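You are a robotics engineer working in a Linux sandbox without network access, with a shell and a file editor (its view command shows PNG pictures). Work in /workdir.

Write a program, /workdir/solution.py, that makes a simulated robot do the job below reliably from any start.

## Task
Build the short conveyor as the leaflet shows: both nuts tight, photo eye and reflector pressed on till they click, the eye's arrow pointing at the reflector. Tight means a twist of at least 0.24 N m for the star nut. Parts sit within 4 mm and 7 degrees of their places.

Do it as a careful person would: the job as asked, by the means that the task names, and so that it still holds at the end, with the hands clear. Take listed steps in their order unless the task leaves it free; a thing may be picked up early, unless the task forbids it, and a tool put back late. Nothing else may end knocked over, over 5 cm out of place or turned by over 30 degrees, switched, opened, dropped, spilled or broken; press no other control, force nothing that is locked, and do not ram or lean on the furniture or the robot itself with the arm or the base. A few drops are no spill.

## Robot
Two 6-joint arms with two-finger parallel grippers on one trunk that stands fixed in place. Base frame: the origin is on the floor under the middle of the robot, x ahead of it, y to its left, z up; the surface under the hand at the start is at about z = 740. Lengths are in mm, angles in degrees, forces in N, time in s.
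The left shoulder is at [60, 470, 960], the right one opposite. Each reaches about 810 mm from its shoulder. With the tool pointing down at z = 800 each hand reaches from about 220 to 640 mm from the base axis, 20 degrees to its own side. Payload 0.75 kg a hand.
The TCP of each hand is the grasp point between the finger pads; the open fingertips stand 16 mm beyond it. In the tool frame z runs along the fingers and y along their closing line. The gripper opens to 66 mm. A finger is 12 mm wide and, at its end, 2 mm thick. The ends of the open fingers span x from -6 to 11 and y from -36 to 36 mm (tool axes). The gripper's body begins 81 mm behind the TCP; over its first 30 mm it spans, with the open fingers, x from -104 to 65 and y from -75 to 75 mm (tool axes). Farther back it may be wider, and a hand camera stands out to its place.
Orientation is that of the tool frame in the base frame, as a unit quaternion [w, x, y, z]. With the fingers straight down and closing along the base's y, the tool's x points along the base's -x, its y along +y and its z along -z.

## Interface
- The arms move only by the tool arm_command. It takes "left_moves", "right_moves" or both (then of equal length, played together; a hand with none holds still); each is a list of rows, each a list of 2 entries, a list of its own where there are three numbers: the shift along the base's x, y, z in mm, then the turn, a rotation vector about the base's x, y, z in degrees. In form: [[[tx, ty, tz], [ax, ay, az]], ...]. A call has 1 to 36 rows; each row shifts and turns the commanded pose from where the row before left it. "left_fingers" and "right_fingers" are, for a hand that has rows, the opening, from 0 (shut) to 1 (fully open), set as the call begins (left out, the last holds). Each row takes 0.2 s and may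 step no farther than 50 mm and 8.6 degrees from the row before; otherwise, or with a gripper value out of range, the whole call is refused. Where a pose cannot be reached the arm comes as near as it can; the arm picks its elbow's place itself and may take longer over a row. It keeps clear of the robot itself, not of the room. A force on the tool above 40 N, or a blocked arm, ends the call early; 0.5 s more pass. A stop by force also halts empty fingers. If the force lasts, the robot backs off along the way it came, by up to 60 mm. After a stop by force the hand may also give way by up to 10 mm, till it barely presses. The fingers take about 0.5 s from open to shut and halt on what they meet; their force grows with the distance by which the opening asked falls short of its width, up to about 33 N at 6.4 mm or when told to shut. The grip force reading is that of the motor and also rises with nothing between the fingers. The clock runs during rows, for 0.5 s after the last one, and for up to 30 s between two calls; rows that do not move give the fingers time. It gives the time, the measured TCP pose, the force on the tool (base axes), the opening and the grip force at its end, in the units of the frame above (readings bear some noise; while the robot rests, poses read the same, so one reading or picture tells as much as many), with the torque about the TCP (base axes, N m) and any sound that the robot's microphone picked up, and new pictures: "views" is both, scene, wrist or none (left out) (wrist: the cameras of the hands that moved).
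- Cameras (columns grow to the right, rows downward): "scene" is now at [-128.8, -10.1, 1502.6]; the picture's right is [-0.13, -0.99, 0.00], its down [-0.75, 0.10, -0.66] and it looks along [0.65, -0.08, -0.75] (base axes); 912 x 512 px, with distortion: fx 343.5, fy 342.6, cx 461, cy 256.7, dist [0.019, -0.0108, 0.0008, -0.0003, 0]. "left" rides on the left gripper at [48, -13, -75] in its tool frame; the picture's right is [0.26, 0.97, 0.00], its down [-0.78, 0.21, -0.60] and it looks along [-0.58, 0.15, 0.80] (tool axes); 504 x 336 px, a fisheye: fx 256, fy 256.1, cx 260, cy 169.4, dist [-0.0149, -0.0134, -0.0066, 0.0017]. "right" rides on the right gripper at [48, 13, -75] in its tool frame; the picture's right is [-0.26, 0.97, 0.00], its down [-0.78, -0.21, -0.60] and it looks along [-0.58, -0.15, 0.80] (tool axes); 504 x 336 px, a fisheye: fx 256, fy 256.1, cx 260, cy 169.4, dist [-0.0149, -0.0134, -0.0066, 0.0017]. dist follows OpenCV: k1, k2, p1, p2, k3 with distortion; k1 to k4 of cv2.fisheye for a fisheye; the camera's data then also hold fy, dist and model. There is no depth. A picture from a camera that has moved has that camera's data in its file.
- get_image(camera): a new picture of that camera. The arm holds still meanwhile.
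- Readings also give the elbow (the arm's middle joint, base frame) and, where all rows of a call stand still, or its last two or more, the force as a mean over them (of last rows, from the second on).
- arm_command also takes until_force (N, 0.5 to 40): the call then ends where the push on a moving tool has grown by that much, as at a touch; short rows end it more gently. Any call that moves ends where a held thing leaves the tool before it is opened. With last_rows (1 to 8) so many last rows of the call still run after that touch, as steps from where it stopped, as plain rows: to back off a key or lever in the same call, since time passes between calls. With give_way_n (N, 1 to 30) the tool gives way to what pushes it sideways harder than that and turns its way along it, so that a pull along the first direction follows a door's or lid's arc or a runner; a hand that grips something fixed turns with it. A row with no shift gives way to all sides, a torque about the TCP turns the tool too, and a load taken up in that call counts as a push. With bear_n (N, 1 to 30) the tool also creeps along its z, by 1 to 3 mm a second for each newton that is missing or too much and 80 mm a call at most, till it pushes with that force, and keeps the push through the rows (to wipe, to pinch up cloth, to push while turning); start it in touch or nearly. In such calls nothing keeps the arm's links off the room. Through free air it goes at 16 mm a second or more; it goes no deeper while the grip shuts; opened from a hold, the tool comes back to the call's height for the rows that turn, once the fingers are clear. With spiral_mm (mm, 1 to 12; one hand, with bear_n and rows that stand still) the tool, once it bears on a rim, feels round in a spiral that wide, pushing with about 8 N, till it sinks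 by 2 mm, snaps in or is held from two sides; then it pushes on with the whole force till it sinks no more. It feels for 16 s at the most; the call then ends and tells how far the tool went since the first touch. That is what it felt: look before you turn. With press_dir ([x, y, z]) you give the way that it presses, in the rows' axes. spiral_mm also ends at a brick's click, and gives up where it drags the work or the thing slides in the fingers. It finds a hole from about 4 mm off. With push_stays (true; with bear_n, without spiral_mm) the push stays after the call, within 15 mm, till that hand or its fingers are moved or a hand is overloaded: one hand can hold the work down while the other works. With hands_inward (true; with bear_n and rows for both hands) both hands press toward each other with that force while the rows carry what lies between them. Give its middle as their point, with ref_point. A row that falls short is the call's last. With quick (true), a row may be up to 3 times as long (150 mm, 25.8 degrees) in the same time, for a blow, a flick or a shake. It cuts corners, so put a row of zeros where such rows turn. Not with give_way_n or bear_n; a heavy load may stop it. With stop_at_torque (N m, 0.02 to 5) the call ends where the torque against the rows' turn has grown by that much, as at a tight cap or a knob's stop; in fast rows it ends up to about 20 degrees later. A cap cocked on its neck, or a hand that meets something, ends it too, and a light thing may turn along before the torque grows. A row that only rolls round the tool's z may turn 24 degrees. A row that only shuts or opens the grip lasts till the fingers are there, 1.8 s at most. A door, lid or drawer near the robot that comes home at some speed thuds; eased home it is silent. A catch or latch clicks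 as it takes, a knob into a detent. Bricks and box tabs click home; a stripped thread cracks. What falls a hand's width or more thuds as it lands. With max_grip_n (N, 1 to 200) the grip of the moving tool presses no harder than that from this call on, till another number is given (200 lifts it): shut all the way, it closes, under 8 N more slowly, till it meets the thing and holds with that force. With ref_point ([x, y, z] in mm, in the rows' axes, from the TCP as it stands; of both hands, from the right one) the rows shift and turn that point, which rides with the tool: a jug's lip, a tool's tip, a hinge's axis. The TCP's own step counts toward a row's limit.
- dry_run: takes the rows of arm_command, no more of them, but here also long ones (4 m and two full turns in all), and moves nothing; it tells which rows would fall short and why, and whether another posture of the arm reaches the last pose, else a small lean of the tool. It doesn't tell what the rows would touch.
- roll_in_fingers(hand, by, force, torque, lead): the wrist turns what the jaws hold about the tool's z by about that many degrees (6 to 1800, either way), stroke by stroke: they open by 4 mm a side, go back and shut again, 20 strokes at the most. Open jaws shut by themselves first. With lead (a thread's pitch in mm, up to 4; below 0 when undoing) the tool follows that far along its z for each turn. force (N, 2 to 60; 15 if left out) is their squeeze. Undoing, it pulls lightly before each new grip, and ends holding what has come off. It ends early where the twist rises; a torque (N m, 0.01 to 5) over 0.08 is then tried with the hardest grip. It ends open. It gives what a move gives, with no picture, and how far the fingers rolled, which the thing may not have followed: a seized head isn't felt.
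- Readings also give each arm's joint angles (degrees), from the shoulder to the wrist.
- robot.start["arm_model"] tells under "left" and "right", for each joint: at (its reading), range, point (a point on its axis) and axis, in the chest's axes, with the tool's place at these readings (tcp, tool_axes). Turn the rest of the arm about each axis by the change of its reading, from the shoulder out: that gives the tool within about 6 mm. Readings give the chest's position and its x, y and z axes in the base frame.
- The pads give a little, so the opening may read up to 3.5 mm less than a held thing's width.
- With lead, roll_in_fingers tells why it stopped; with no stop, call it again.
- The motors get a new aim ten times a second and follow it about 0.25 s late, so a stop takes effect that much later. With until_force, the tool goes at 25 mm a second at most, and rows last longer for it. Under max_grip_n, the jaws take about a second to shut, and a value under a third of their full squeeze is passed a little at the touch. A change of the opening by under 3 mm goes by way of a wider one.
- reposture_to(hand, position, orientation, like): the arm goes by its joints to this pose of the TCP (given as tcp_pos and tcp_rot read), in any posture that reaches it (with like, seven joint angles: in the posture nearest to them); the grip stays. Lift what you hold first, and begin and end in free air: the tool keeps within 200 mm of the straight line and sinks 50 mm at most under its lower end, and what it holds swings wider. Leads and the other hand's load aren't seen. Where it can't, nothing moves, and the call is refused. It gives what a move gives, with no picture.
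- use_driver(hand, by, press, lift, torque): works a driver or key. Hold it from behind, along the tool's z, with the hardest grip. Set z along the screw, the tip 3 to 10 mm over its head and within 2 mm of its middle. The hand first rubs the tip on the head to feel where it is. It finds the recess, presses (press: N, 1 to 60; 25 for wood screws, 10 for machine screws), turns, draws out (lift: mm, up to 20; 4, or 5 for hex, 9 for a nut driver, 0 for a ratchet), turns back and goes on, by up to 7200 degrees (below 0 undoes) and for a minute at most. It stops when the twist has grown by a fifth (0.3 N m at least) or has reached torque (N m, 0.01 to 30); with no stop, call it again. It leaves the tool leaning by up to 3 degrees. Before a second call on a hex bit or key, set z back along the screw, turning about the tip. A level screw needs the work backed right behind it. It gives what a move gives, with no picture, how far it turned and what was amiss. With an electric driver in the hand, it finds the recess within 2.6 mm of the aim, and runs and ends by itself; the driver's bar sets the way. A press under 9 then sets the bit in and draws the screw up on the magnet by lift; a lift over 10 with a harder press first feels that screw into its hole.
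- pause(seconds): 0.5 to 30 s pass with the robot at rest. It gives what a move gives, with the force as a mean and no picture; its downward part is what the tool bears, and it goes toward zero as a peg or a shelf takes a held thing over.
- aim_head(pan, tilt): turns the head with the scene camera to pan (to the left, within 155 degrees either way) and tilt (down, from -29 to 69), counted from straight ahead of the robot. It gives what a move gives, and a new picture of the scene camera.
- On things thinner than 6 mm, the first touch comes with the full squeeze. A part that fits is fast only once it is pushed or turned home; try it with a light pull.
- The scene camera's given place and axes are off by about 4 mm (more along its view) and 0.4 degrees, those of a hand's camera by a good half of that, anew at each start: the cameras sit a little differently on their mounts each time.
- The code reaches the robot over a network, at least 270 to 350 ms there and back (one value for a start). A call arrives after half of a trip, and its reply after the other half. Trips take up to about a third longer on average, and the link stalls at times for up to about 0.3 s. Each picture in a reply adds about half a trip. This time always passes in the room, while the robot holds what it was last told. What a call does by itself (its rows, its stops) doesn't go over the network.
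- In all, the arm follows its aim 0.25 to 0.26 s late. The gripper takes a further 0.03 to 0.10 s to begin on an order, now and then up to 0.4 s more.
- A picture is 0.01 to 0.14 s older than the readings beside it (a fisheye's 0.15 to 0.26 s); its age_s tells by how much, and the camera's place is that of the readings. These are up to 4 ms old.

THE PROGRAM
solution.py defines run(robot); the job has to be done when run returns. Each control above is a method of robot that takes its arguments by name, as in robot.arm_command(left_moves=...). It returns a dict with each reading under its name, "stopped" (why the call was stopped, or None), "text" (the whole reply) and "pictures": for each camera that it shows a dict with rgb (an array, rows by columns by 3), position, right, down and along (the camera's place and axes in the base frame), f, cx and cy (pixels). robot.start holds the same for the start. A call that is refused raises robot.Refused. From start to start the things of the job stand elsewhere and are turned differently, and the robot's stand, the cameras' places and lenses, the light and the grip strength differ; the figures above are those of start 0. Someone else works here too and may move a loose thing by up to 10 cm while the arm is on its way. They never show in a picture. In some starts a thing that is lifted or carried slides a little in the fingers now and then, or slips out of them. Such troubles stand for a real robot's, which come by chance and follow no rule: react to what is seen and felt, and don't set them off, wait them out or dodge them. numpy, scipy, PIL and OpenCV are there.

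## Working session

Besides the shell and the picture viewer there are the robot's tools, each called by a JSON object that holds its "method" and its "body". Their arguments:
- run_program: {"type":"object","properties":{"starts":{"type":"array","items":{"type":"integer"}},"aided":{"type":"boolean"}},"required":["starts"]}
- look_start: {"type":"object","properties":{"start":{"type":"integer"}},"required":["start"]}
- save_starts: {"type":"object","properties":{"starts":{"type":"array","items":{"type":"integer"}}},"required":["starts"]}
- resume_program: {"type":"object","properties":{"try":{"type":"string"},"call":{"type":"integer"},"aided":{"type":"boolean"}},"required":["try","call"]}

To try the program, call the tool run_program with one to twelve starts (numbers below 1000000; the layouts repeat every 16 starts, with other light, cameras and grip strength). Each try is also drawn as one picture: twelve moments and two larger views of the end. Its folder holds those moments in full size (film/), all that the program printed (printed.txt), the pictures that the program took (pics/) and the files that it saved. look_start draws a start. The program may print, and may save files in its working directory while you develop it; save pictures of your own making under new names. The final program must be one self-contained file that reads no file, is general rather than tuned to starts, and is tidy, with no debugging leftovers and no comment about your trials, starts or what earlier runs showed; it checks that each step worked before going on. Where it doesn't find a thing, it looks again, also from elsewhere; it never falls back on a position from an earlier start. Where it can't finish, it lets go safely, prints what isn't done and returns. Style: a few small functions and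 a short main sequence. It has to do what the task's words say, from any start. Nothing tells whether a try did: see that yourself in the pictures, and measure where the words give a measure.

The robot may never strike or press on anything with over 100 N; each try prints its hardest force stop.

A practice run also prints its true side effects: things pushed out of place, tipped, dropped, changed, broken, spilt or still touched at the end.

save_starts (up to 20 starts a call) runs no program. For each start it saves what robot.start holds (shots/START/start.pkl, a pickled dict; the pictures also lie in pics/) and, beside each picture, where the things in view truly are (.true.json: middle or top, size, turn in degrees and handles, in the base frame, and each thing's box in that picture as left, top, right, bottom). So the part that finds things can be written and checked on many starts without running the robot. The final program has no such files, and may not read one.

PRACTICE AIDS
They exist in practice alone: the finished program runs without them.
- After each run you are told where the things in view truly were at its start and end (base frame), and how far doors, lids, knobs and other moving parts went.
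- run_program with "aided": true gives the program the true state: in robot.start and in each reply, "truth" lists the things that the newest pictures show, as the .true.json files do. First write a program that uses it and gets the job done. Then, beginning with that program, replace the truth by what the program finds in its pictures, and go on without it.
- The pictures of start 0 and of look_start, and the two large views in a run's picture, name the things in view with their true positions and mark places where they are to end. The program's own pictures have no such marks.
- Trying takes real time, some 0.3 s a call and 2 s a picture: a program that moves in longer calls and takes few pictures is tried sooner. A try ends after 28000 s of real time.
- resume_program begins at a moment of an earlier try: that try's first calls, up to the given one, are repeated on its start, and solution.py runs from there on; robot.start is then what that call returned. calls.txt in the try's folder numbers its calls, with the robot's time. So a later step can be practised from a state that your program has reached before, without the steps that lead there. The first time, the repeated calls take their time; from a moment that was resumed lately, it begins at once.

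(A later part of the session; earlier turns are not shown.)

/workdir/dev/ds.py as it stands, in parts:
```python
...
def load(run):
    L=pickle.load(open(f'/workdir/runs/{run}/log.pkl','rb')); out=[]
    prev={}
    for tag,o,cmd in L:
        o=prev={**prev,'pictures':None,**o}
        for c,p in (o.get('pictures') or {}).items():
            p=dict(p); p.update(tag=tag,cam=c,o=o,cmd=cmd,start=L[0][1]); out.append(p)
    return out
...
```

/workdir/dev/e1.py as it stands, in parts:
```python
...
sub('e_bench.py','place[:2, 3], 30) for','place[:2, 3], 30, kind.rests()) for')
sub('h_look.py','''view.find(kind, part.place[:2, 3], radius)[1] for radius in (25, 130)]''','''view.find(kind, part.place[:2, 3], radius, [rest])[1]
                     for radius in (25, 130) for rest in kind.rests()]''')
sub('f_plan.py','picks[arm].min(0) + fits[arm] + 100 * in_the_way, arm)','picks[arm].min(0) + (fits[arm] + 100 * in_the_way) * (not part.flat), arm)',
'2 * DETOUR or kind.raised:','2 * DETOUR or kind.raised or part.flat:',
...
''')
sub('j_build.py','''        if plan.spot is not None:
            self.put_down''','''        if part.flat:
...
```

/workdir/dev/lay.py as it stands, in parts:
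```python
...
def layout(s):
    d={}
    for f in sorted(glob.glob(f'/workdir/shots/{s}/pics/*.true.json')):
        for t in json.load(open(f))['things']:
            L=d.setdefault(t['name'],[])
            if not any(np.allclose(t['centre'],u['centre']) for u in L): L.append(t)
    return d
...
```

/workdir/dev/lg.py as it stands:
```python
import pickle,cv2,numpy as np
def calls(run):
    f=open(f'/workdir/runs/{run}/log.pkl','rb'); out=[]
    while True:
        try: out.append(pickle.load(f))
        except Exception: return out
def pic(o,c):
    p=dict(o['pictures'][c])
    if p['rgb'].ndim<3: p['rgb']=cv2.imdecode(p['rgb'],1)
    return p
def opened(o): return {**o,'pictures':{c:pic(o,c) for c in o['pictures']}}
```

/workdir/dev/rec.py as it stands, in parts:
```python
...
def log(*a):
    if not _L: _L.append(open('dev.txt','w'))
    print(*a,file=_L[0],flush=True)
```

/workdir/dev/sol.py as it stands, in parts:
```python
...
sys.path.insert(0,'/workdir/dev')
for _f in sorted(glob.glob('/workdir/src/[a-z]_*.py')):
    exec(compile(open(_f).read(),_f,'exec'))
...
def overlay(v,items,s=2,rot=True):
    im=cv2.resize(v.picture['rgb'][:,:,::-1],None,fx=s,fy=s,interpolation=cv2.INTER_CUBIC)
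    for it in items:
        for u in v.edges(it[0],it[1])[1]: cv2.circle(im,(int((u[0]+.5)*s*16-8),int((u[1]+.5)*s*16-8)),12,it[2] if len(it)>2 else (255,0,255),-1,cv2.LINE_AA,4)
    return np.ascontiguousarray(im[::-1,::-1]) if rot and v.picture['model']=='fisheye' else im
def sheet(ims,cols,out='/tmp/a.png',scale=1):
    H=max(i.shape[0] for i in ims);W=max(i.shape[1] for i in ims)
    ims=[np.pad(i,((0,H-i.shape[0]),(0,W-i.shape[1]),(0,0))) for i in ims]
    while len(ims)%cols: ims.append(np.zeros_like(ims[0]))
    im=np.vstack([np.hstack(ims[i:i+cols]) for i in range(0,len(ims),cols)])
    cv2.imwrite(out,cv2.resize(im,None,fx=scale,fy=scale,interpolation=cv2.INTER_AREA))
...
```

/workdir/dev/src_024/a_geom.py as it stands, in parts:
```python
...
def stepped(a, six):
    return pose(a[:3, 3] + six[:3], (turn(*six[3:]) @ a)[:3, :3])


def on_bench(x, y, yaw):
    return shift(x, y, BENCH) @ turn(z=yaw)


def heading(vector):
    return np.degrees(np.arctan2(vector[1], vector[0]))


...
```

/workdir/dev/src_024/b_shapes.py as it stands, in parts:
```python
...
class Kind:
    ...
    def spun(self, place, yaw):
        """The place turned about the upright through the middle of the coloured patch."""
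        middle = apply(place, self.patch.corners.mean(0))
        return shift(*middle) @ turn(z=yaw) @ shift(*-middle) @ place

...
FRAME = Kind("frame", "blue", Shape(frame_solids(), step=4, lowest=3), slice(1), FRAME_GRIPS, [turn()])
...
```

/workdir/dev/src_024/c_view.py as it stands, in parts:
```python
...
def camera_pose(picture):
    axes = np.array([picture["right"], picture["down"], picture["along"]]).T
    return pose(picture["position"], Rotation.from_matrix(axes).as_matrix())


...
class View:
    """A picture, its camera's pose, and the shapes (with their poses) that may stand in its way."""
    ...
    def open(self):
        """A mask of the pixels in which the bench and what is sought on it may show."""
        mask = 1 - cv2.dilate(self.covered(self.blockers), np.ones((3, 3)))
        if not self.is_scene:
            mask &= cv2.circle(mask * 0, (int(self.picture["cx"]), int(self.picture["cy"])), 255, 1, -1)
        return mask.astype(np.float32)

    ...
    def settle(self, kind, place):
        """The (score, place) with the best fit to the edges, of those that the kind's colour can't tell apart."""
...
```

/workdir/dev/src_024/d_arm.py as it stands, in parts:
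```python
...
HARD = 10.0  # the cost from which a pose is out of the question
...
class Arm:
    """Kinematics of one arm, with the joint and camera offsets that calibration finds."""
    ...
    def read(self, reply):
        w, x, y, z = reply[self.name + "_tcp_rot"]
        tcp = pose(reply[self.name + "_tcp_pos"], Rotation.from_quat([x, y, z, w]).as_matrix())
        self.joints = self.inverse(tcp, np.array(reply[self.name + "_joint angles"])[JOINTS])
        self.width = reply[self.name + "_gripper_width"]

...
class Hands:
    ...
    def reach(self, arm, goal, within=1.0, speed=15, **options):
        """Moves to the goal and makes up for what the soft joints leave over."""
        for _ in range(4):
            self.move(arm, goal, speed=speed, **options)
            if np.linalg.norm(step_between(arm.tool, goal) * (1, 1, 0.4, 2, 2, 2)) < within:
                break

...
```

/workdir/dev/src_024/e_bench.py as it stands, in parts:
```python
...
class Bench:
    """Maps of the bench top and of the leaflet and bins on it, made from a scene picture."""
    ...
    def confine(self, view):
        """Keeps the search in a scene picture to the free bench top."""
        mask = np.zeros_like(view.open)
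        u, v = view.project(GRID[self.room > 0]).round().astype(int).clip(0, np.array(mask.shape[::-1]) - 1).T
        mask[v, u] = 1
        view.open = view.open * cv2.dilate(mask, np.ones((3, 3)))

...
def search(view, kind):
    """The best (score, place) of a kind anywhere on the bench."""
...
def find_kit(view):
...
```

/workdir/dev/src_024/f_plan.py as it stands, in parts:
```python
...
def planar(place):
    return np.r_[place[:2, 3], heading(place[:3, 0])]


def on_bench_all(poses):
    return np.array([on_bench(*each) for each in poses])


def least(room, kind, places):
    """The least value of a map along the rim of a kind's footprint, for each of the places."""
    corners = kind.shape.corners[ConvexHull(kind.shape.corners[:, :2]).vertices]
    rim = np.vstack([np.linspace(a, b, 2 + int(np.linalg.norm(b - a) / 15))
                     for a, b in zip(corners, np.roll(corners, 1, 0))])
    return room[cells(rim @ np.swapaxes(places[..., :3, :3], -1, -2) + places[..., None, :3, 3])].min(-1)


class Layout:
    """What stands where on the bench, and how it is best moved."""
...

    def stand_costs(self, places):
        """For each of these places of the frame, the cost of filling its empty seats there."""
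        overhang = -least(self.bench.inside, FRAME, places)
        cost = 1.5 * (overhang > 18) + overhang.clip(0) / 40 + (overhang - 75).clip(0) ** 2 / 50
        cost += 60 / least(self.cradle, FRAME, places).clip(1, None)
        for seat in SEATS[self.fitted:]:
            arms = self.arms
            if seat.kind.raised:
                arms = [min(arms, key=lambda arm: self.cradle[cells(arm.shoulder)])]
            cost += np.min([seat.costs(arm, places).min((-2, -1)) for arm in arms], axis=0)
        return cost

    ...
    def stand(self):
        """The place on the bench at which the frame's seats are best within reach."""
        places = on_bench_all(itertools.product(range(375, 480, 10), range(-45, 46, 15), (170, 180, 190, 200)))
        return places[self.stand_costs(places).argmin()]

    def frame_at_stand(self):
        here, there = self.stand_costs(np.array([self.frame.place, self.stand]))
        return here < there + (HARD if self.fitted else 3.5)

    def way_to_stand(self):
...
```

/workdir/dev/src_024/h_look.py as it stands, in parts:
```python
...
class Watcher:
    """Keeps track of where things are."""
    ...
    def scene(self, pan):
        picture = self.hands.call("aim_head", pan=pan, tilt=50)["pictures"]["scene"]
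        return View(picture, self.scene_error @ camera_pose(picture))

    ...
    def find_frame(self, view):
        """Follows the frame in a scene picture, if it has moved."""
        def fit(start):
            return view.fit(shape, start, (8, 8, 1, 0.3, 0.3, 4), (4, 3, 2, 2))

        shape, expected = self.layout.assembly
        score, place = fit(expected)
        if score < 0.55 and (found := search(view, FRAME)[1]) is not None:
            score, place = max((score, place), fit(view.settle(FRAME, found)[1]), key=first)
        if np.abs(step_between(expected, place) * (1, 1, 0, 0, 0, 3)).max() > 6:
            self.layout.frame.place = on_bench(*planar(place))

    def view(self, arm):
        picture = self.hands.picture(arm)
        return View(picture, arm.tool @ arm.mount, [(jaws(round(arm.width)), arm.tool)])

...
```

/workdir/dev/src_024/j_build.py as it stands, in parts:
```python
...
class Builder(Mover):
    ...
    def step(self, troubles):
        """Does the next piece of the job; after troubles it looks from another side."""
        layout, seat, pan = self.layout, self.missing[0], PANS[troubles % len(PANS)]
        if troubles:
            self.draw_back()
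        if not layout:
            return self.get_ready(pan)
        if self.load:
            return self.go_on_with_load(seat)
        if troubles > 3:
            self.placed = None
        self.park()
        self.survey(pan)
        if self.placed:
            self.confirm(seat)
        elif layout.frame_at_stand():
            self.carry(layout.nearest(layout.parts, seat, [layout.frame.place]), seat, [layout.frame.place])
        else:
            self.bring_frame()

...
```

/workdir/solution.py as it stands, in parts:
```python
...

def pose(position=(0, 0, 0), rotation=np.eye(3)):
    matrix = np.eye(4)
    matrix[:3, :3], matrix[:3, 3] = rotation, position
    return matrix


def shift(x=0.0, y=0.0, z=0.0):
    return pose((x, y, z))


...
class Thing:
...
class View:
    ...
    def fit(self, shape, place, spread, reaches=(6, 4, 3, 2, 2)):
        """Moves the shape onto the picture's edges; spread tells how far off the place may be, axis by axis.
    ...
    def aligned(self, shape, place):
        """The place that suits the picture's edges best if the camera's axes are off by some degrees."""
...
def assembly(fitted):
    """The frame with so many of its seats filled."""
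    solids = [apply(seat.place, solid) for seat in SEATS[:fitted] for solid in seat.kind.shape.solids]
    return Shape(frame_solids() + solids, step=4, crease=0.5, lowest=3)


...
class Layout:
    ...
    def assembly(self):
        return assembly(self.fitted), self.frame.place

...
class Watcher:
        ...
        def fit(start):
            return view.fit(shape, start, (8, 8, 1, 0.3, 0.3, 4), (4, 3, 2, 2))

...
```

```bash
cd /workdir && cat > /tmp/e.py <<'EOF'
def sub(f,a,b,n=1):
    f='/workdir/src/'+f; s=open(f).read(); assert s.count(a)==n,(f,a,s.count(a)); open(f,'w').write(s.replace(a,b))
sub('f_plan.py','''    def stand_costs(self, places):
        """For each of these places of the frame, the cost of filling its empty seats there."""
        overhang = -least(self.bench.inside, FRAME, places)
        cost = 1.5 * (overhang > 18) + overhang.clip(0) / 40 + (overhang - 75).clip(0) ** 2 / 50
        cost += 60 / least''','''    def overhang_costs(self, places):
        overhang = -least(self.bench.inside, FRAME, places)
        return 1.5 * (overhang > 18) + overhang.clip(0) / 40 + (overhang - 75).clip(0) ** 2 / 50

    def reach_costs(self, places):
        """For each of these places of the frame, the cost of filling its empty seats there."""
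        cost = 60 / least''')
sub('f_plan.py','''        """The place on the bench at which the frame's seats are best within reach."""
        places = on_bench_all(itertools.product(range(375, 480, 10), range(-45, 46, 15), (170, 180, 190, 200)))
        return places[self.stand_costs(places).argmin()]

    def frame_at_stand(self):
        here, there = self.stand_costs(np.array([self.frame.place, self.stand]))
        return here < there + (HARD if self.fitted else 3.5)
''','''        """The place on the bench, clear of the trunk, at which the frame's seats are best within reach."""
        places = on_bench_all(itertools.product(range(385, 480, 10), range(-45, 46, 15), (170, 180, 190, 200)))
        return places[(self.reach_costs(places) + self.overhang_costs(places)).argmin()]

    def frame_at_stand(self, leeway):
        """Whether the frame stands well enough; once it carries parts, it isn't moved just for its overhang."""
        places = np.array([self.frame.place, self.stand])
        here, there = self.reach_costs(places) + self.overhang_costs(places) * (not self.fitted)
        return here < there + leeway + (HARD if self.fitted else 3.5)
''')
sub('j_build.py','layout.frame_at_stand()','layout.frame_at_stand(leeway=troubles ** 2)')
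EOF
python3 /tmp/e.py && ./mk.sh final && cat > dev/t74.py <<'EOF'
exec(open('/workdir/dev/sol.py').read())
d='runs/024_start318/'; A=[l.split()[:2] for l in open(d+'calls.txt') if 'aim_head' in l]; S=sorted(glob.glob(d+'pics/*scene.json'))[-len(A):]
print([(a[0],os.path.basename(s)[:3],round(heading(json.load(open(s))['along']))) for a,s in zip(A,S) if abs(heading(json.load(open(s))['along']))>5][:2])
for run in ('023_start173','021_start142'):
    f=open(f'runs/{run}/log.pkl','rb'); C=[pickle.load(f) for _ in range(3)]; arms=[Arm(h,opened(C[0][4])) for h in('left','right')]
    p=pic(C[2][4],'scene'); v=View(p,camera_pose(p)); b=Bench(v); b.confine(v); lay=Layout(arms,b,find_kit(v)); print(planar(lay.stand),lay.frame_at_stand(36))
    for n in (0,8):
        lay.fitted=n; out=[]
        for P in ((355,35,190),(365,35,190),(375,45,180),(403,38,190)):
            lay.frame.place=on_bench(*P); out.append(bool(lay.frame_at_stand(0)))
        print(n,out)
EOF
python3 dev/t74.py
```

```text
1808 solution.py
[('582', '632', 15), ('634', '685', 15)]
[385.  45. 180.] False
0 [True, True, True, False]
8 [True, True, True, True]
[ 435.   45. -170.] False
0 [False, False, False, False]
8 [True, True, True, True]
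```

{"method": "run_program", "body": {"starts": [414,413,400,401,404,410,411,412,419,423]}}

```text
start 414: the program ran to its end; ended at 2180 s after 842 calls; force stops 5, the hardest at 40 N; side effects: none; picture: runs/025_start414/film.png
truly, at the start (base frame, mm): conveyor frame middle [624.0, -51.0, 782.0], turned 88.0 degrees; plain roller middle [472.0, 258.0, 769.0], turned 11.0 degrees; plain roller middle [629.0, 289.0, 769.0], turned 11.0 degrees; plain roller middle [708.0, 305.0, 769.0], turned 11.0 degrees; brake roller middle [551.0, 274.0, 769.0], turned 11.0 degrees; end stop middle [790.0, -354.0, 770.0], turned 62.0 degrees; guide bar middle [412.0, -62.0, 753.0], turned -84.0 degrees; guide bar middle [467.0, -76.0, 753.0], turned -90.0 degrees; star nut middle [514.0, -311.0, 750.0], turned -115.0 degrees; star nut middle [572.0, -349.0, 750.0], turned 81.0 degrees; photo eye middle [451.0, -297.0, 759.0], turned -116.0 degrees; reflector middle [496.0, -492.0, 762.0], turned -144.0 degrees; roller cradle middle [590.0, 282.0, 746.0], turned -79.0 degrees
truly, at the end (base frame, mm): conveyor frame middle [429.0, 50.0, 779.0], turned -170.0 degrees; plain roller middle [541.0, 70.0, 778.0], turned 0.0 degrees; plain roller middle [466.0, 58.0, 776.0], turned -169.0 degrees; plain roller middle [391.0, 44.0, 775.0], turned -170.0 degrees; brake roller middle [317.0, 29.0, 773.0], turned -169.0 degrees; end stop middle [275.0, 24.0, 789.0], turned -170.0 degrees; guide bar middle [442.0, -31.0, 801.0], turned -170.0 degrees; guide bar middle [413.0, 131.0, 800.0], turned 10.0 degrees; star nut middle [442.0, -31.0, 824.0], turned -133.0 degrees; star nut middle [413.0, 131.0, 823.0], turned 166.0 degrees; photo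 eye middle [335.0, -77.0, 821.0], turned -169.0 degrees; reflector middle [296.0, 136.0, 823.0], turned 10.0 degrees
Trouble: the star nut sits askew in the fingers
Trouble: the fingers missed the star nut

start 413: the program ran to its end; ended at 1530 s after 585 calls; force stops 0; side effects: none; picture: runs/025_start413/film.png
truly, at the start (base frame, mm): conveyor frame middle [524.0, 110.0, 782.0], turned -93.0 degrees; plain roller middle [444.0, 402.0, 769.0], turned 8.0 degrees; plain roller middle [602.0, 425.0, 769.0], turned 8.0 degrees; plain roller middle [681.0, 437.0, 769.0], turned 8.0 degrees; brake roller middle [523.0, 413.0, 769.0], turned 8.0 degrees; end stop middle [392.0, -347.0, 770.0], turned -166.0 degrees; guide bar middle [291.0, 147.0, 753.0], turned 93.0 degrees; guide bar middle [352.0, 132.0, 753.0], turned -85.0 degrees; star nut middle [625.0, -158.0, 750.0], turned -126.0 degrees; star nut middle [616.0, -286.0, 750.0], turned 131.0 degrees; photo eye middle [326.0, -97.0, 759.0], turned -76.0 degrees; reflector middle [320.0, -160.0, 762.0], turned -170.0 degrees; roller cradle middle [562.0, 419.0, 746.0], turned -82.0 degrees
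truly, at the end (base frame, mm): conveyor frame middle [367.0, 64.0, 780.0], turned 176.0 degrees; plain roller middle [480.0, 55.0, 777.0], turned -4.0 degrees; plain roller middle [404.0, 62.0, 776.0], turned -4.0 degrees; plain roller middle [329.0, 67.0, 775.0], turned 176.0 degrees; brake roller middle [253.0, 72.0, 774.0], turned 176.0 degrees; end stop middle [211.0, 74.0, 790.0], turned -4.0 degrees; guide bar middle [360.0, -18.0, 801.0], turned -4.0 degrees; guide bar middle [371.0, 145.0, 801.0], turned -4.0 degrees; star nut middle [340.0, 272.0, 750.0], turned -60.0 degrees; star nut middle [360.0, -18.0, 825.0], turned -64.0 degrees; photo eye middle [345.0, -478.0, 759.0], turned 121.0 degrees; reflector middle [361.0, 541.0, 762.0], turned -89.0 degrees
Trouble: the fingers missed the star nut
Trouble: the frame isn't where it was
Trouble: the frame isn't where it was
Trouble: the frame isn't where it was
Trouble: the star nut isn't where it was
Trouble: the star nut isn't where it was
Trouble: the star nut isn't where it was
Not done: the star nut
Not done: the star nut
Not done: the reflector
Not done: the photo eye

start 400: the program ran to its end; ended at 1824 s after 733 calls; force stops 1, the hardest at 40 N; side effects: none; picture: runs/025_start400/film.png
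truly, at the start (base frame, mm): conveyor frame middle [544.0, -78.0, 782.0], turned -88.0 degrees; plain roller middle [367.0, 273.0, 769.0], turned -3.0 degrees; plain roller middle [526.0, 263.0, 769.0], turned -3.0 degrees; plain roller middle [606.0, 259.0, 769.0], turned -3.0 degrees; brake roller middle [446.0, 268.0, 769.0], turned -3.0 degrees; end stop middle [562.0, -453.0, 770.0], turned 79.0 degrees; guide bar middle [297.0, -46.0, 753.0], turned -89.0 degrees; guide bar middle [349.0, -112.0, 753.0], turned 90.0 degrees; star nut middle [473.0, -308.0, 750.0], turned -145.0 degrees; star nut middle [553.0, -306.0, 750.0], turned -129.0 degrees; photo eye middle [306.0, -379.0, 759.0], turned 30.0 degrees; reflector middle [318.0, -445.0, 762.0], turned 81.0 degrees; roller cradle middle [486.0, 266.0, 746.0], turned -93.0 degrees
truly, at the end (base frame, mm): conveyor frame middle [376.0, 46.0, 780.0], turned 180.0 degrees; plain roller middle [414.0, 45.0, 776.0], turned 0.0 degrees; plain roller middle [491.0, 45.0, 777.0], turned 0.0 degrees; plain roller middle [338.0, 45.0, 775.0], turned 180.0 degrees; brake roller middle [263.0, 45.0, 774.0], turned 180.0 degrees; end stop middle [220.0, 47.0, 790.0], turned 180.0 degrees; guide bar middle [376.0, 128.0, 801.0], turned 0.0 degrees; guide bar middle [376.0, -36.0, 801.0], turned 0.0 degrees; star nut middle [376.0, 128.0, 824.0], turned 160.0 degrees; star nut middle [375.0, -36.0, 824.0], turned -137.0 degrees; photo eye middle [261.0, -62.0, 821.0], turned 180.0 degrees; reflector middle [262.0, 154.0, 824.0], turned 180.0 degrees

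start 401: the program ran to its end; ended at 1768 s after 684 calls; force stops 0; side effects: none; picture: runs/025_start401/film.png
truly, at the start (base frame, mm): conveyor frame middle [512.0, 47.0, 782.0], turned -88.0 degrees; plain roller middle [425.0, 383.0, 769.0], turned 4.0 degrees; plain roller middle [584.0, 396.0, 769.0], turned 4.0 degrees; plain roller middle [664.0, 402.0, 769.0], turned 4.0 degrees; brake roller middle [504.0, 390.0, 769.0], turned 4.0 degrees; end stop middle [653.0, -296.0, 770.0], turned 148.0 degrees; guide bar middle [302.0, 69.0, 753.0], turned -88.0 degrees; guide bar middle [351.0, 14.0, 753.0], turned -88.0 degrees; star nut middle [436.0, -217.0, 750.0], turned -5.0 degrees; star nut middle [525.0, -202.0, 750.0], turned -173.0 degrees; photo eye middle [304.0, -257.0, 759.0], turned -46.0 degrees; reflector middle [418.0, -281.0, 762.0], turned -67.0 degrees; roller cradle middle [544.0, 393.0, 746.0], turned -86.0 degrees
truly, at the end (base frame, mm): conveyor frame middle [381.0, 48.0, 780.0], turned -179.0 degrees; plain roller middle [494.0, 48.0, 777.0], turned 1.0 degrees; plain roller middle [418.0, 50.0, 776.0], turned 1.0 degrees; plain roller middle [343.0, 48.0, 775.0], turned -179.0 degrees; brake roller middle [267.0, 48.0, 774.0], turned -179.0 degrees; end stop middle [225.0, 47.0, 790.0], turned -179.0 degrees; guide bar middle [379.0, 130.0, 801.0], turned 1.0 degrees; guide bar middle [382.0, -34.0, 801.0], turned -179.0 degrees; star nut middle [381.0, -34.0, 824.0], turned -34.0 degrees; star nut middle [379.0, 130.0, 824.0], turned -144.0 degrees; photo eye middle [268.0, -61.0, 821.0], turned -180.0 degrees; reflector middle [265.0, 155.0, 824.0], turned 0.0 degrees

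start 404: the program ran to its end; ended at 1778 s after 681 calls; force stops 1, the hardest at 40 N; side effects: none; picture: runs/025_start404/film.png
truly, at the start (base frame, mm): conveyor frame middle [494.0, -22.0, 782.0], turned -90.0 degrees; plain roller middle [360.0, 280.0, 769.0], turned 20.0 degrees; plain roller middle [510.0, 333.0, 769.0], turned 20.0 degrees; plain roller middle [586.0, 360.0, 769.0], turned 20.0 degrees; brake roller middle [435.0, 307.0, 769.0], turned 20.0 degrees; end stop middle [532.0, -348.0, 770.0], turned 21.0 degrees; guide bar middle [268.0, -59.0, 753.0], turned -90.0 degrees; guide bar middle [341.0, -12.0, 753.0], turned -86.0 degrees; star nut middle [443.0, -274.0, 750.0], turned 67.0 degrees; star nut middle [448.0, -331.0, 750.0], turned -24.0 degrees; photo eye middle [381.0, -343.0, 759.0], turned 70.0 degrees; reflector middle [360.0, -448.0, 762.0], turned -3.0 degrees; roller cradle middle [473.0, 320.0, 746.0], turned -70.0 degrees
truly, at the end (base frame, mm): conveyor frame middle [386.0, 49.0, 782.0], turned -180.0 degrees; plain roller middle [349.0, 48.0, 778.0], turned -180.0 degrees; plain roller middle [424.0, 48.0, 778.0], turned 0.0 degrees; plain roller middle [501.0, 48.0, 778.0], turned 0.0 degrees; brake roller middle [271.0, 50.0, 778.0], turned -180.0 degrees; end stop middle [231.0, 48.0, 795.0], turned -180.0 degrees; guide bar middle [385.0, 131.0, 803.0], turned 0.0 degrees; guide bar middle [387.0, -33.0, 803.0], turned -180.0 degrees; star nut middle [386.0, 131.0, 826.0], turned 97.0 degrees; star nut middle [386.0, -33.0, 826.0], turned -18.0 degrees; photo eye middle [273.0, -59.0, 825.0], turned -180.0 degrees; reflector middle [272.0, 157.0, 828.0], turned 1.0 degrees

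start 410: the program ran to its end; ended at 1769 s after 685 calls; force stops 0; side effects: none; picture: runs/025_start410/film.png
truly, at the start (base frame, mm): conveyor frame middle [551.0, 73.0, 782.0], turned -86.0 degrees; plain roller middle [396.0, 405.0, 769.0], turned 3.0 degrees; plain roller middle [555.0, 414.0, 769.0], turned 3.0 degrees; plain roller middle [635.0, 418.0, 769.0], turned 3.0 degrees; brake roller middle [475.0, 410.0, 769.0], turned 3.0 degrees; end stop middle [603.0, -224.0, 770.0], turned 108.0 degrees; guide bar middle [311.0, 89.0, 753.0], turned -85.0 degrees; guide bar middle [381.0, 94.0, 753.0], turned -92.0 degrees; star nut middle [516.0, -143.0, 750.0], turned 83.0 degrees; star nut middle [464.0, -324.0, 750.0], turned -85.0 degrees; photo eye middle [479.0, -236.0, 759.0], turned -6.0 degrees; reflector middle [443.0, -158.0, 762.0], turned 144.0 degrees; roller cradle middle [515.0, 412.0, 746.0], turned -87.0 degrees
truly, at the end (base frame, mm): conveyor frame middle [373.0, 45.0, 780.0], turned -180.0 degrees; plain roller middle [335.0, 44.0, 775.0], turned 0.0 degrees; plain roller middle [487.0, 45.0, 777.0], turned 0.0 degrees; plain roller middle [411.0, 45.0, 776.0], turned 0.0 degrees; brake roller middle [258.0, 46.0, 774.0], turned -179.0 degrees; end stop middle [216.0, 44.0, 790.0], turned -180.0 degrees; guide bar middle [373.0, -36.0, 801.0], turned -180.0 degrees; guide bar middle [371.0, 128.0, 801.0], turned 1.0 degrees; star nut middle [371.0, 127.0, 824.0], turned 98.0 degrees; star nut middle [373.0, -37.0, 824.0], turned -86.0 degrees; photo eye middle [259.0, -63.0, 821.0], turned 180.0 degrees; reflector middle [257.0, 153.0, 824.0], turned 1.0 degrees

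start 411: the program ran to its end; ended at 1886 s after 744 calls; force stops 0; side effects: none; picture: runs/025_start411/film.png
truly, at the start (base frame, mm): conveyor frame middle [521.0, -28.0, 782.0], turned -87.0 degrees; plain roller middle [340.0, 313.0, 769.0], turned 7.0 degrees; plain roller middle [499.0, 332.0, 769.0], turned 7.0 degrees; plain roller middle [579.0, 342.0, 769.0], turned 7.0 degrees; brake roller middle [420.0, 322.0, 769.0], turned 7.0 degrees; end stop middle [696.0, -294.0, 770.0], turned 113.0 degrees; guide bar middle [294.0, 18.0, 753.0], turned -89.0 degrees; guide bar middle [348.0, -66.0, 753.0], turned -86.0 degrees; star nut middle [563.0, -288.0, 750.0], turned -19.0 degrees; star nut middle [538.0, -391.0, 750.0], turned -34.0 degrees; photo eye middle [449.0, -308.0, 759.0], turned -6.0 degrees; reflector middle [375.0, -352.0, 762.0], turned 28.0 degrees; roller cradle middle [459.0, 327.0, 746.0], turned -83.0 degrees
truly, at the end (base frame, mm): conveyor frame middle [387.0, 40.0, 780.0], turned -178.0 degrees; plain roller middle [425.0, 40.0, 776.0], turned 0.0 degrees; plain roller middle [349.0, 38.0, 775.0], turned 0.0 degrees; plain roller middle [500.0, 42.0, 777.0], turned 2.0 degrees; brake roller middle [272.0, 35.0, 774.0], turned -178.0 degrees; end stop middle [231.0, 36.0, 790.0], turned -178.0 degrees; guide bar middle [384.0, 122.0, 801.0], turned 2.0 degrees; guide bar middle [389.0, -43.0, 801.0], turned -178.0 degrees; star nut middle [383.0, 122.0, 824.0], turned 40.0 degrees; star nut middle [389.0, -42.0, 824.0], turned -7.0 degrees; photo eye middle [275.0, -72.0, 821.0], turned -178.0 degrees; reflector middle [268.0, 144.0, 824.0], turned 3.0 degrees
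Trouble: the star nut sits askew in the fingers

start 412: the program ran to its end; ended at 1892 s after 736 calls; force stops 1, the hardest at 40 N; side effects: none; picture: runs/025_start412/film.png
truly, at the start (base frame, mm): conveyor frame middle [550.0, 26.0, 782.0], turned -91.0 degrees; plain roller middle [331.0, 368.0, 769.0], turned 3.0 degrees; plain roller middle [490.0, 377.0, 769.0], turned 3.0 degrees; plain roller middle [570.0, 382.0, 769.0], turned 3.0 degrees; brake roller middle [410.0, 372.0, 769.0], turned 3.0 degrees; end stop middle [677.0, -338.0, 770.0], turned 57.0 degrees; guide bar middle [310.0, -59.0, 753.0], turned 86.0 degrees; guide bar middle [394.0, 26.0, 753.0], turned -89.0 degrees; star nut middle [406.0, -312.0, 750.0], turned -64.0 degrees; star nut middle [471.0, -404.0, 750.0], turned 21.0 degrees; photo eye middle [339.0, -270.0, 759.0], turned 92.0 degrees; reflector middle [315.0, -351.0, 762.0], turned 100.0 degrees; roller cradle middle [450.0, 375.0, 746.0], turned -87.0 degrees
truly, at the end (base frame, mm): conveyor frame middle [382.0, 45.0, 780.0], turned -179.0 degrees; plain roller middle [420.0, 44.0, 776.0], turned 1.0 degrees; plain roller middle [345.0, 43.0, 775.0], turned 0.0 degrees; plain roller middle [496.0, 46.0, 777.0], turned 1.0 degrees; brake roller middle [268.0, 44.0, 774.0], turned -179.0 degrees; end stop middle [226.0, 42.0, 790.0], turned -179.0 degrees; guide bar middle [383.0, -37.0, 801.0], turned 1.0 degrees; guide bar middle [381.0, 126.0, 801.0], turned 1.0 degrees; star nut middle [383.0, -37.0, 824.0], turned -97.0 degrees; star nut middle [380.0, 127.0, 824.0], turned 99.0 degrees; photo eye middle [269.0, -65.0, 821.0], turned -179.0 degrees; reflector middle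 [266.0, 151.0, 824.0], turned -179.0 degrees; roller cradle middle [448.0, 375.0, 746.0], turned -87.0 degrees
Trouble: stopped in row 1 (left hand): the force on the tool passed its limit at 40 N (the readings are from after the stop); the commanded pose is now the measured one

start 419: the program ran to its end; ended at 1896 s after 721 calls; force stops 0; side effects: none; picture: runs/025_start419/film.png
truly, at the start (base frame, mm): conveyor frame middle [527.0, 36.0, 782.0], turned -89.0 degrees; plain roller middle [400.0, 388.0, 769.0], turned -4.0 degrees; plain roller middle [560.0, 378.0, 769.0], turned -4.0 degrees; plain roller middle [640.0, 372.0, 769.0], turned -4.0 degrees; brake roller middle [480.0, 383.0, 769.0], turned -4.0 degrees; end stop middle [696.0, -314.0, 770.0], turned -136.0 degrees; guide bar middle [309.0, -36.0, 753.0], turned -87.0 degrees; guide bar middle [360.0, 14.0, 753.0], turned -91.0 degrees; star nut middle [368.0, -229.0, 750.0], turned 88.0 degrees; star nut middle [466.0, -290.0, 750.0], turned -156.0 degrees; photo eye middle [536.0, -234.0, 759.0], turned 68.0 degrees; reflector middle [357.0, -302.0, 762.0], turned 29.0 degrees
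truly, at the end (base frame, mm): conveyor frame middle [380.0, 51.0, 780.0], turned -180.0 degrees; plain roller middle [417.0, 49.0, 776.0], turned 0.0 degrees; plain roller middle [494.0, 50.0, 777.0], turned 0.0 degrees; plain roller middle [342.0, 52.0, 775.0], turned 0.0 degrees; brake roller middle [265.0, 49.0, 774.0], turned -180.0 degrees; end stop middle [224.0, 51.0, 790.0], turned 0.0 degrees; guide bar middle [380.0, -31.0, 801.0], turned -180.0 degrees; guide bar middle [380.0, 132.0, 801.0], turned 0.0 degrees; star nut middle [379.0, 133.0, 824.0], turned 97.0 degrees; star nut middle [379.0, -31.0, 824.0], turned 160.0 degrees; photo eye middle [265.0, -57.0, 821.0], turned 180.0 degrees; reflector middle [265.0, 159.0, 824.0], turned 0.0 degrees

start 423: the program ran to its end; ended at 1921 s after 701 calls; force stops 0; side effects: none; picture: runs/025_start423/film.png
truly, at the start (base frame, mm): conveyor frame middle [542.0, 4.0, 782.0], turned -87.0 degrees; plain roller middle [454.0, 291.0, 769.0], turned 8.0 degrees; plain roller middle [612.0, 315.0, 769.0], turned 8.0 degrees; plain roller middle [692.0, 326.0, 769.0], turned 8.0 degrees; brake roller middle [533.0, 303.0, 769.0], turned 8.0 degrees; end stop middle [551.0, -223.0, 770.0], turned -91.0 degrees; guide bar middle [306.0, -33.0, 753.0], turned -85.0 degrees; guide bar middle [388.0, -16.0, 753.0], turned -89.0 degrees; star nut middle [597.0, -319.0, 750.0], turned 123.0 degrees; star nut middle [532.0, -323.0, 750.0], turned 113.0 degrees; photo eye middle [347.0, -310.0, 759.0], turned -107.0 degrees; reflector middle [359.0, -405.0, 762.0], turned -35.0 degrees; roller cradle middle [573.0, 309.0, 746.0], turned -82.0 degrees
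truly, at the end (base frame, mm): conveyor frame middle [379.0, 46.0, 780.0], turned -180.0 degrees; plain roller middle [493.0, 46.0, 777.0], turned 0.0 degrees; plain roller middle [417.0, 47.0, 776.0], turned 0.0 degrees; plain roller middle [341.0, 46.0, 775.0], turned -180.0 degrees; brake roller middle [265.0, 46.0, 774.0], turned -179.0 degrees; end stop middle [224.0, 44.0, 790.0], turned 1.0 degrees; guide bar middle [380.0, -36.0, 801.0], turned -180.0 degrees; guide bar middle [378.0, 128.0, 801.0], turned 1.0 degrees; star nut middle [378.0, 128.0, 824.0], turned 162.0 degrees; star nut middle [379.0, -36.0, 824.0], turned 98.0 degrees; photo eye middle [266.0, -63.0, 821.0], turned -180.0 degrees; reflector middle [264.0, 153.0, 824.0], turned 1.0 degrees
```

```bash
cd /workdir && cp -r src dev/src_025 && cp solution.py dev/solution_025.py && cat > dev/t75.py <<'EOF'
exec(open('/workdir/dev/sol.py').read())
d='runs/025_start413/'; J=sorted(glob.glob(d+'pics/*.json'))[-19:-4]; ims=[]
def load(j): return {**json.load(open(j)),'rgb':cv2.imread(j[:-4]+'png')[:,:,::-1].copy()}
T=on_bench(367,64,176)
for j in J:
    p=load(j); p.setdefault('model','x'); v=View(p,camera_pose(p)); sh=assembly(7)
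    P=T if v.is_scene else v.aligned(sh,T)
    sc,P=v.fit(sh,P,(8,8,1,.3,.3,4) if v.is_scene else np.repeat((30,10),3),(4,3,2,2) if v.is_scene else (8,6,4,3,2,2))
    print(os.path.basename(j)[:-5],np.array(p['position']).round(),'%.2f'%sc,planar(P).round(1))
    if not v.is_scene: im=overlay(v,[],s=1); cv2.putText(im,os.path.basename(j)[:3],(5,20),0,.7,(0,255,255),2); ims.append(im)
sheet(ims,4,scale=.7)
print([l.split()[0] for l in open(d+'calls.txt') if 'aim_head' in l][-8:])
EOF
python3 dev/t75.py
```

```text
502_left [337. 125. 941.] 0.39 [357.4  46.9 178.9]
504_scene [-129.    0. 1501.] 0.32 [363.5  61.8 177.2]
506_right [ 495. -278.  932.] 0.32 [355.8  72.6 176.1]
508_right [ 497. -280.  880.] 0.35 [408.1  75.8 171. ]
516_right [336. -44. 939.] 0.26 [369.7  51.2 176.1]
520_right [334. -46. 938.] 0.27 [369.   41.  178.6]
532_right [339. -45. 962.] 0.61 [ 385.    48.1 -179.8]
592_scene [-132.   20. 1501.] 0.65 [363.1  68.5 176.5]
596_right [582. -25. 952.] 0.67 [367.3  69.3 175.3]
600_scene [-132.  -20. 1501.] 0.64 [364.4  65.1 176.5]
604_right [581. -23. 954.] 0.65 [367.3  69.  175.4]
608_scene [-129.   -0. 1501.] 0.65 [363.9  66.8 176.6]
612_right [580. -23. 946.] 0.63 [367.5  68.9 175.4]
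616_scene [-132.   20. 1501.] 0.65 [363.2  68.5 176.5]
618_right [338. -37. 918.] 0.55 [366.9  65.1 175.5]
['425', '460', '544', '552', '560', '568', '574', '580']
```

View /tmp/a.png

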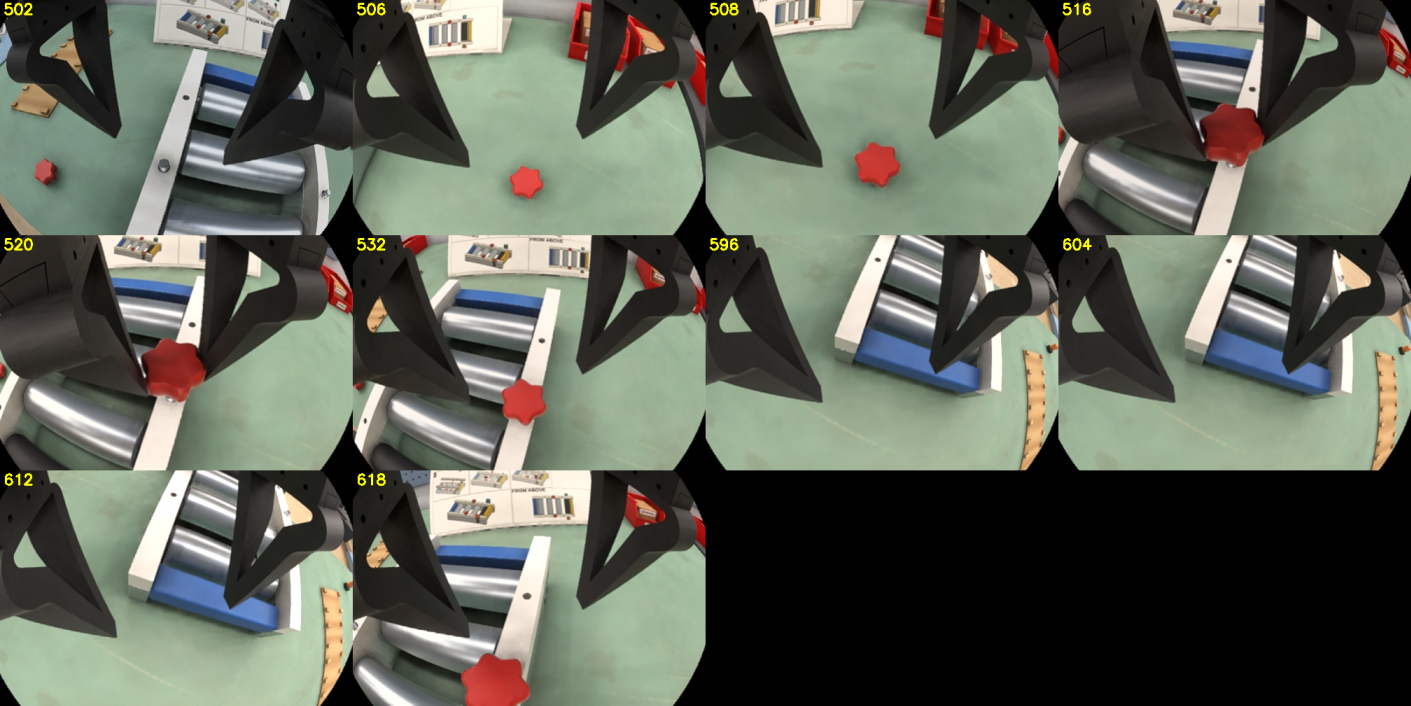

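```bash
cd /workdir && cat > dev/t76.py <<'EOF'
exec(open('/workdir/dev/sol.py').read())
d='runs/025_start413/pics/'
def load(j): return {**json.load(open(j)),'rgb':cv2.imread(j[:-4]+'png')[:,:,::-1].copy()}
S=sorted(glob.glob(d+'*scene.json')); p=load(S[1]); b=Bench(View(p,camera_pose(p))); sh=assembly(7); ims=[]
for n in (504,592,600,608):
    p=load(f'{d}{n}_scene.json'); v=View(p,camera_pose(p)); b.confine(v); fit=lambda s:v.fit(sh,s,(8,8,1,.3,.3,4),(4,3,2,2))
    E=on_bench(385,48,180); sc,P=fit(E); s2,F=search(v,FRAME); s3,G=v.settle(FRAME,F); s4,H=fit(G); t=time.time()
    L=sorted((fit(stepped(E,o)) for o in itertools.product(range(-30,31,15),range(-30,31,15),[0],[0],[0],(-6,0,6))),key=first)
    print(n,'exp %.2f'%sc,planar(P).round(),'search %.2f'%s2,planar(F).round(),'settle',planar(G).round(),'%.2f'%s4,'| both',['%.2f'%fit(FRAME.spun(F,y))[0] for y in(0,180)],'grid %.2f'%L[-1][0],planar(L[-1][1]).round(),sum(x[0]>.55 for x in L),'%.1fs'%(time.time()-t))
    im=overlay(v,[(FRAME.patch,F)]); m=cv2.resize(v.open,None,fx=2,fy=2)[...,None]; ims.append((im*(.45+.55*m)).astype(np.uint8)[300:760,600:1300])
sheet(ims[1:3],2)
EOF
python3 dev/t76.py
```

```text
504 exp 0.72 [ 381.   51. -179.] search 0.75 [705.  77.   7.] settle [701.  77.   8.] 0.40 | both ['0.39', '0.36'] grid 0.72 [ 381.   51. -179.] 3 10.5s
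592 exp 0.49 [380.  47. 176.] search 0.72 [685.  39.  -7.] settle [685.  40.  -7.] 0.42 | both ['0.42', '0.40'] grid 0.65 [363.  68. 176.] 7 10.8s
600 exp 0.33 [383.  49. 179.] search 0.73 [690.  34.  -9.] settle [687.  35.  -8.] 0.40 | both ['0.40', '0.32'] grid 0.64 [364.  65. 177.] 3 10.5s
608 exp 0.47 [381.  46. 176.] search 0.71 [690.  39.  -5.] settle [685.  40.  -7.] 0.42 | both ['0.42', '0.67'] grid 0.66 [364.  67. 177.] 3 10.7s
```

View /tmp/a.png

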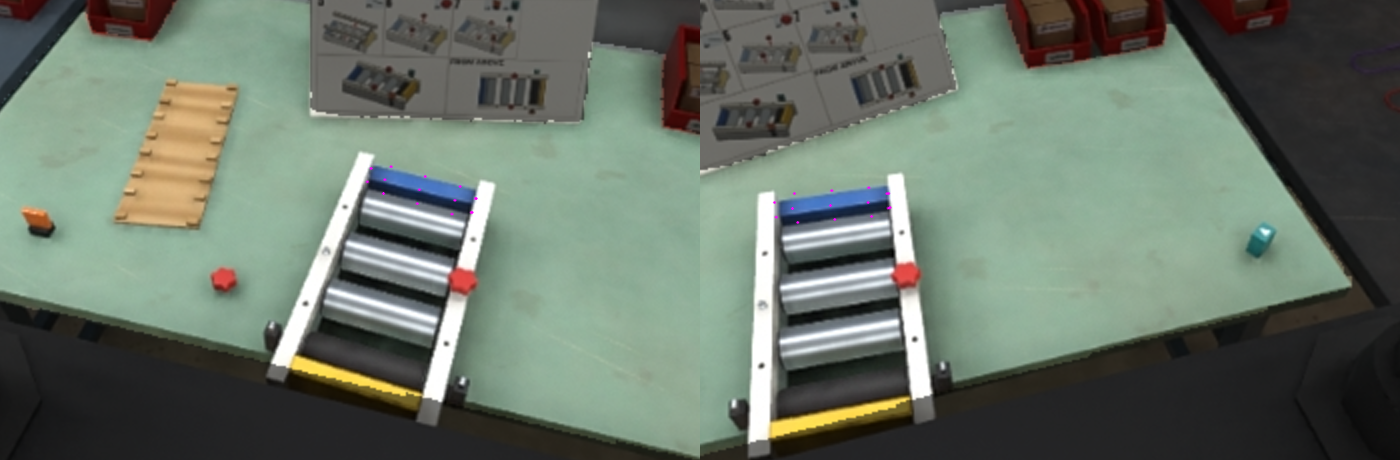

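```bash
cd /workdir && cat > /tmp/e.py <<'EOF'
def sub(f,a,b,n=1):
    f='/workdir/src/'+f; s=open(f).read(); assert s.count(a)==n,(f,a,s.count(a)); open(f,'w').write(s.replace(a,b))
sub('h_look.py','''            score, place = max((score, place), fit(view.settle(FRAME, found)[1]), key=first)
        if np.abs(''','''            found = FRAME.spun(found, 180 * (found[:3, 0] @ expected[:3, 0] < 0))
            starts = [shift(x, y) @ FRAME.spun(found, yaw)
                      for x, y, yaw in itertools.product((-12, 0, 12), (-8, 0, 8), range(-12, 13, 4))]
            score, place = max((score, place), *map(fit, starts), key=first)
        if score > 0.5 and np.abs(''')
EOF
python3 /tmp/e.py && cat > dev/t77.py <<'EOF'
exec(open('/workdir/dev/sol.py').read())
cv2.setNumThreads(1)
def load(j): return {**json.load(open(j)),'rgb':cv2.imread(j[:-4]+'png')[:,:,::-1].copy()}
cases=[('025_start413',-6,7,(385,48,180),(367,64,176)),('025_start413',-5,7,(385,48,180),(367,64,176)),('025_start400',-1,10,(420,-20,190),(376,46,180)),('025_start414',-1,10,(400,90,175),(429,50,190)),('025_start401',2,0,(470,90,-100),(512,47,-88)),('025_start419',-7,4,(350,0,170),(380,51,180)),('024_start306',-5,6,(440,40,180),(382,11,190)),('025_start423',-10,1,(400,80,195),(379,46,180))]
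for run,k,n,E,T in cases[int(sys.argv[1])::2]:
    S=sorted(glob.glob(f'runs/{run}/pics/*scene.json')); p=load(S[1]); b=Bench(View(p,camera_pose(p))); p=load(S[k]); v=View(p,camera_pose(p)); b.confine(v)
    w=Watcher.__new__(Watcher); w.layout=Layout([],b,[Thing(FRAME,on_bench(*E))]); w.layout.fitted=n; t=time.time(); w.find_frame(v)
    print(run[-3:],n,planar(w.layout.frame.place).round(),T,'%.2f'%v.fit(*w.layout.assembly,(8,8,1,.3,.3,4),(4,3,2,2))[0],'%.0fs'%(time.time()-t))
EOF
python3 dev/t77.py 0 & python3 dev/t77.py 1; wait; ./mk.sh final; awk 'length>120{print FNR}' solution.py; grep -nE "open\(|pickle|truth|print\(" solution.py
```

```text
413 7 [363.  69. 176.] (367, 64, 176) 0.65 9s
400 10 [379.  49. 180.] (376, 46, 180) 0.83 27s
401 0 [515.  49. -89.] (512, 47, -88) 0.88 7s
306 6 [ 381.   15. -170.] (382, 11, 190) 0.84 9s
413 7 [364.  65. 177.] (367, 64, 176) 0.64 10s
414 10 [ 427.   50. -170.] (429, 50, 190) 0.84 28s
419 4 [377.  55. 180.] (380, 51, 180) 0.85 10s
423 1 [382.  45. 180.] (379, 46, 180) 0.81 6s
1811 solution.py
523:    def open(self):
1797:        print("Trouble:", trouble)
1809:        print("Not done: the hands are not clear")
1811:        print("Not done: the", seat.kind.name)
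/workdir/src/e_bench.py:10: RuntimeWarning: overflow encountered in multiply
  return CELL * (cv2.distanceTransform(1 - mask, cv2.DIST_L2, 5) - cv2.distanceTransform(mask, cv2.DIST_L2, 5))
/workdir/src/e_bench.py:10: RuntimeWarning: overflow encountered in multiply
  return CELL * (cv2.distanceTransform(1 - mask, cv2.DIST_L2, 5) - cv2.distanceTransform(mask, cv2.DIST_L2, 5))
```

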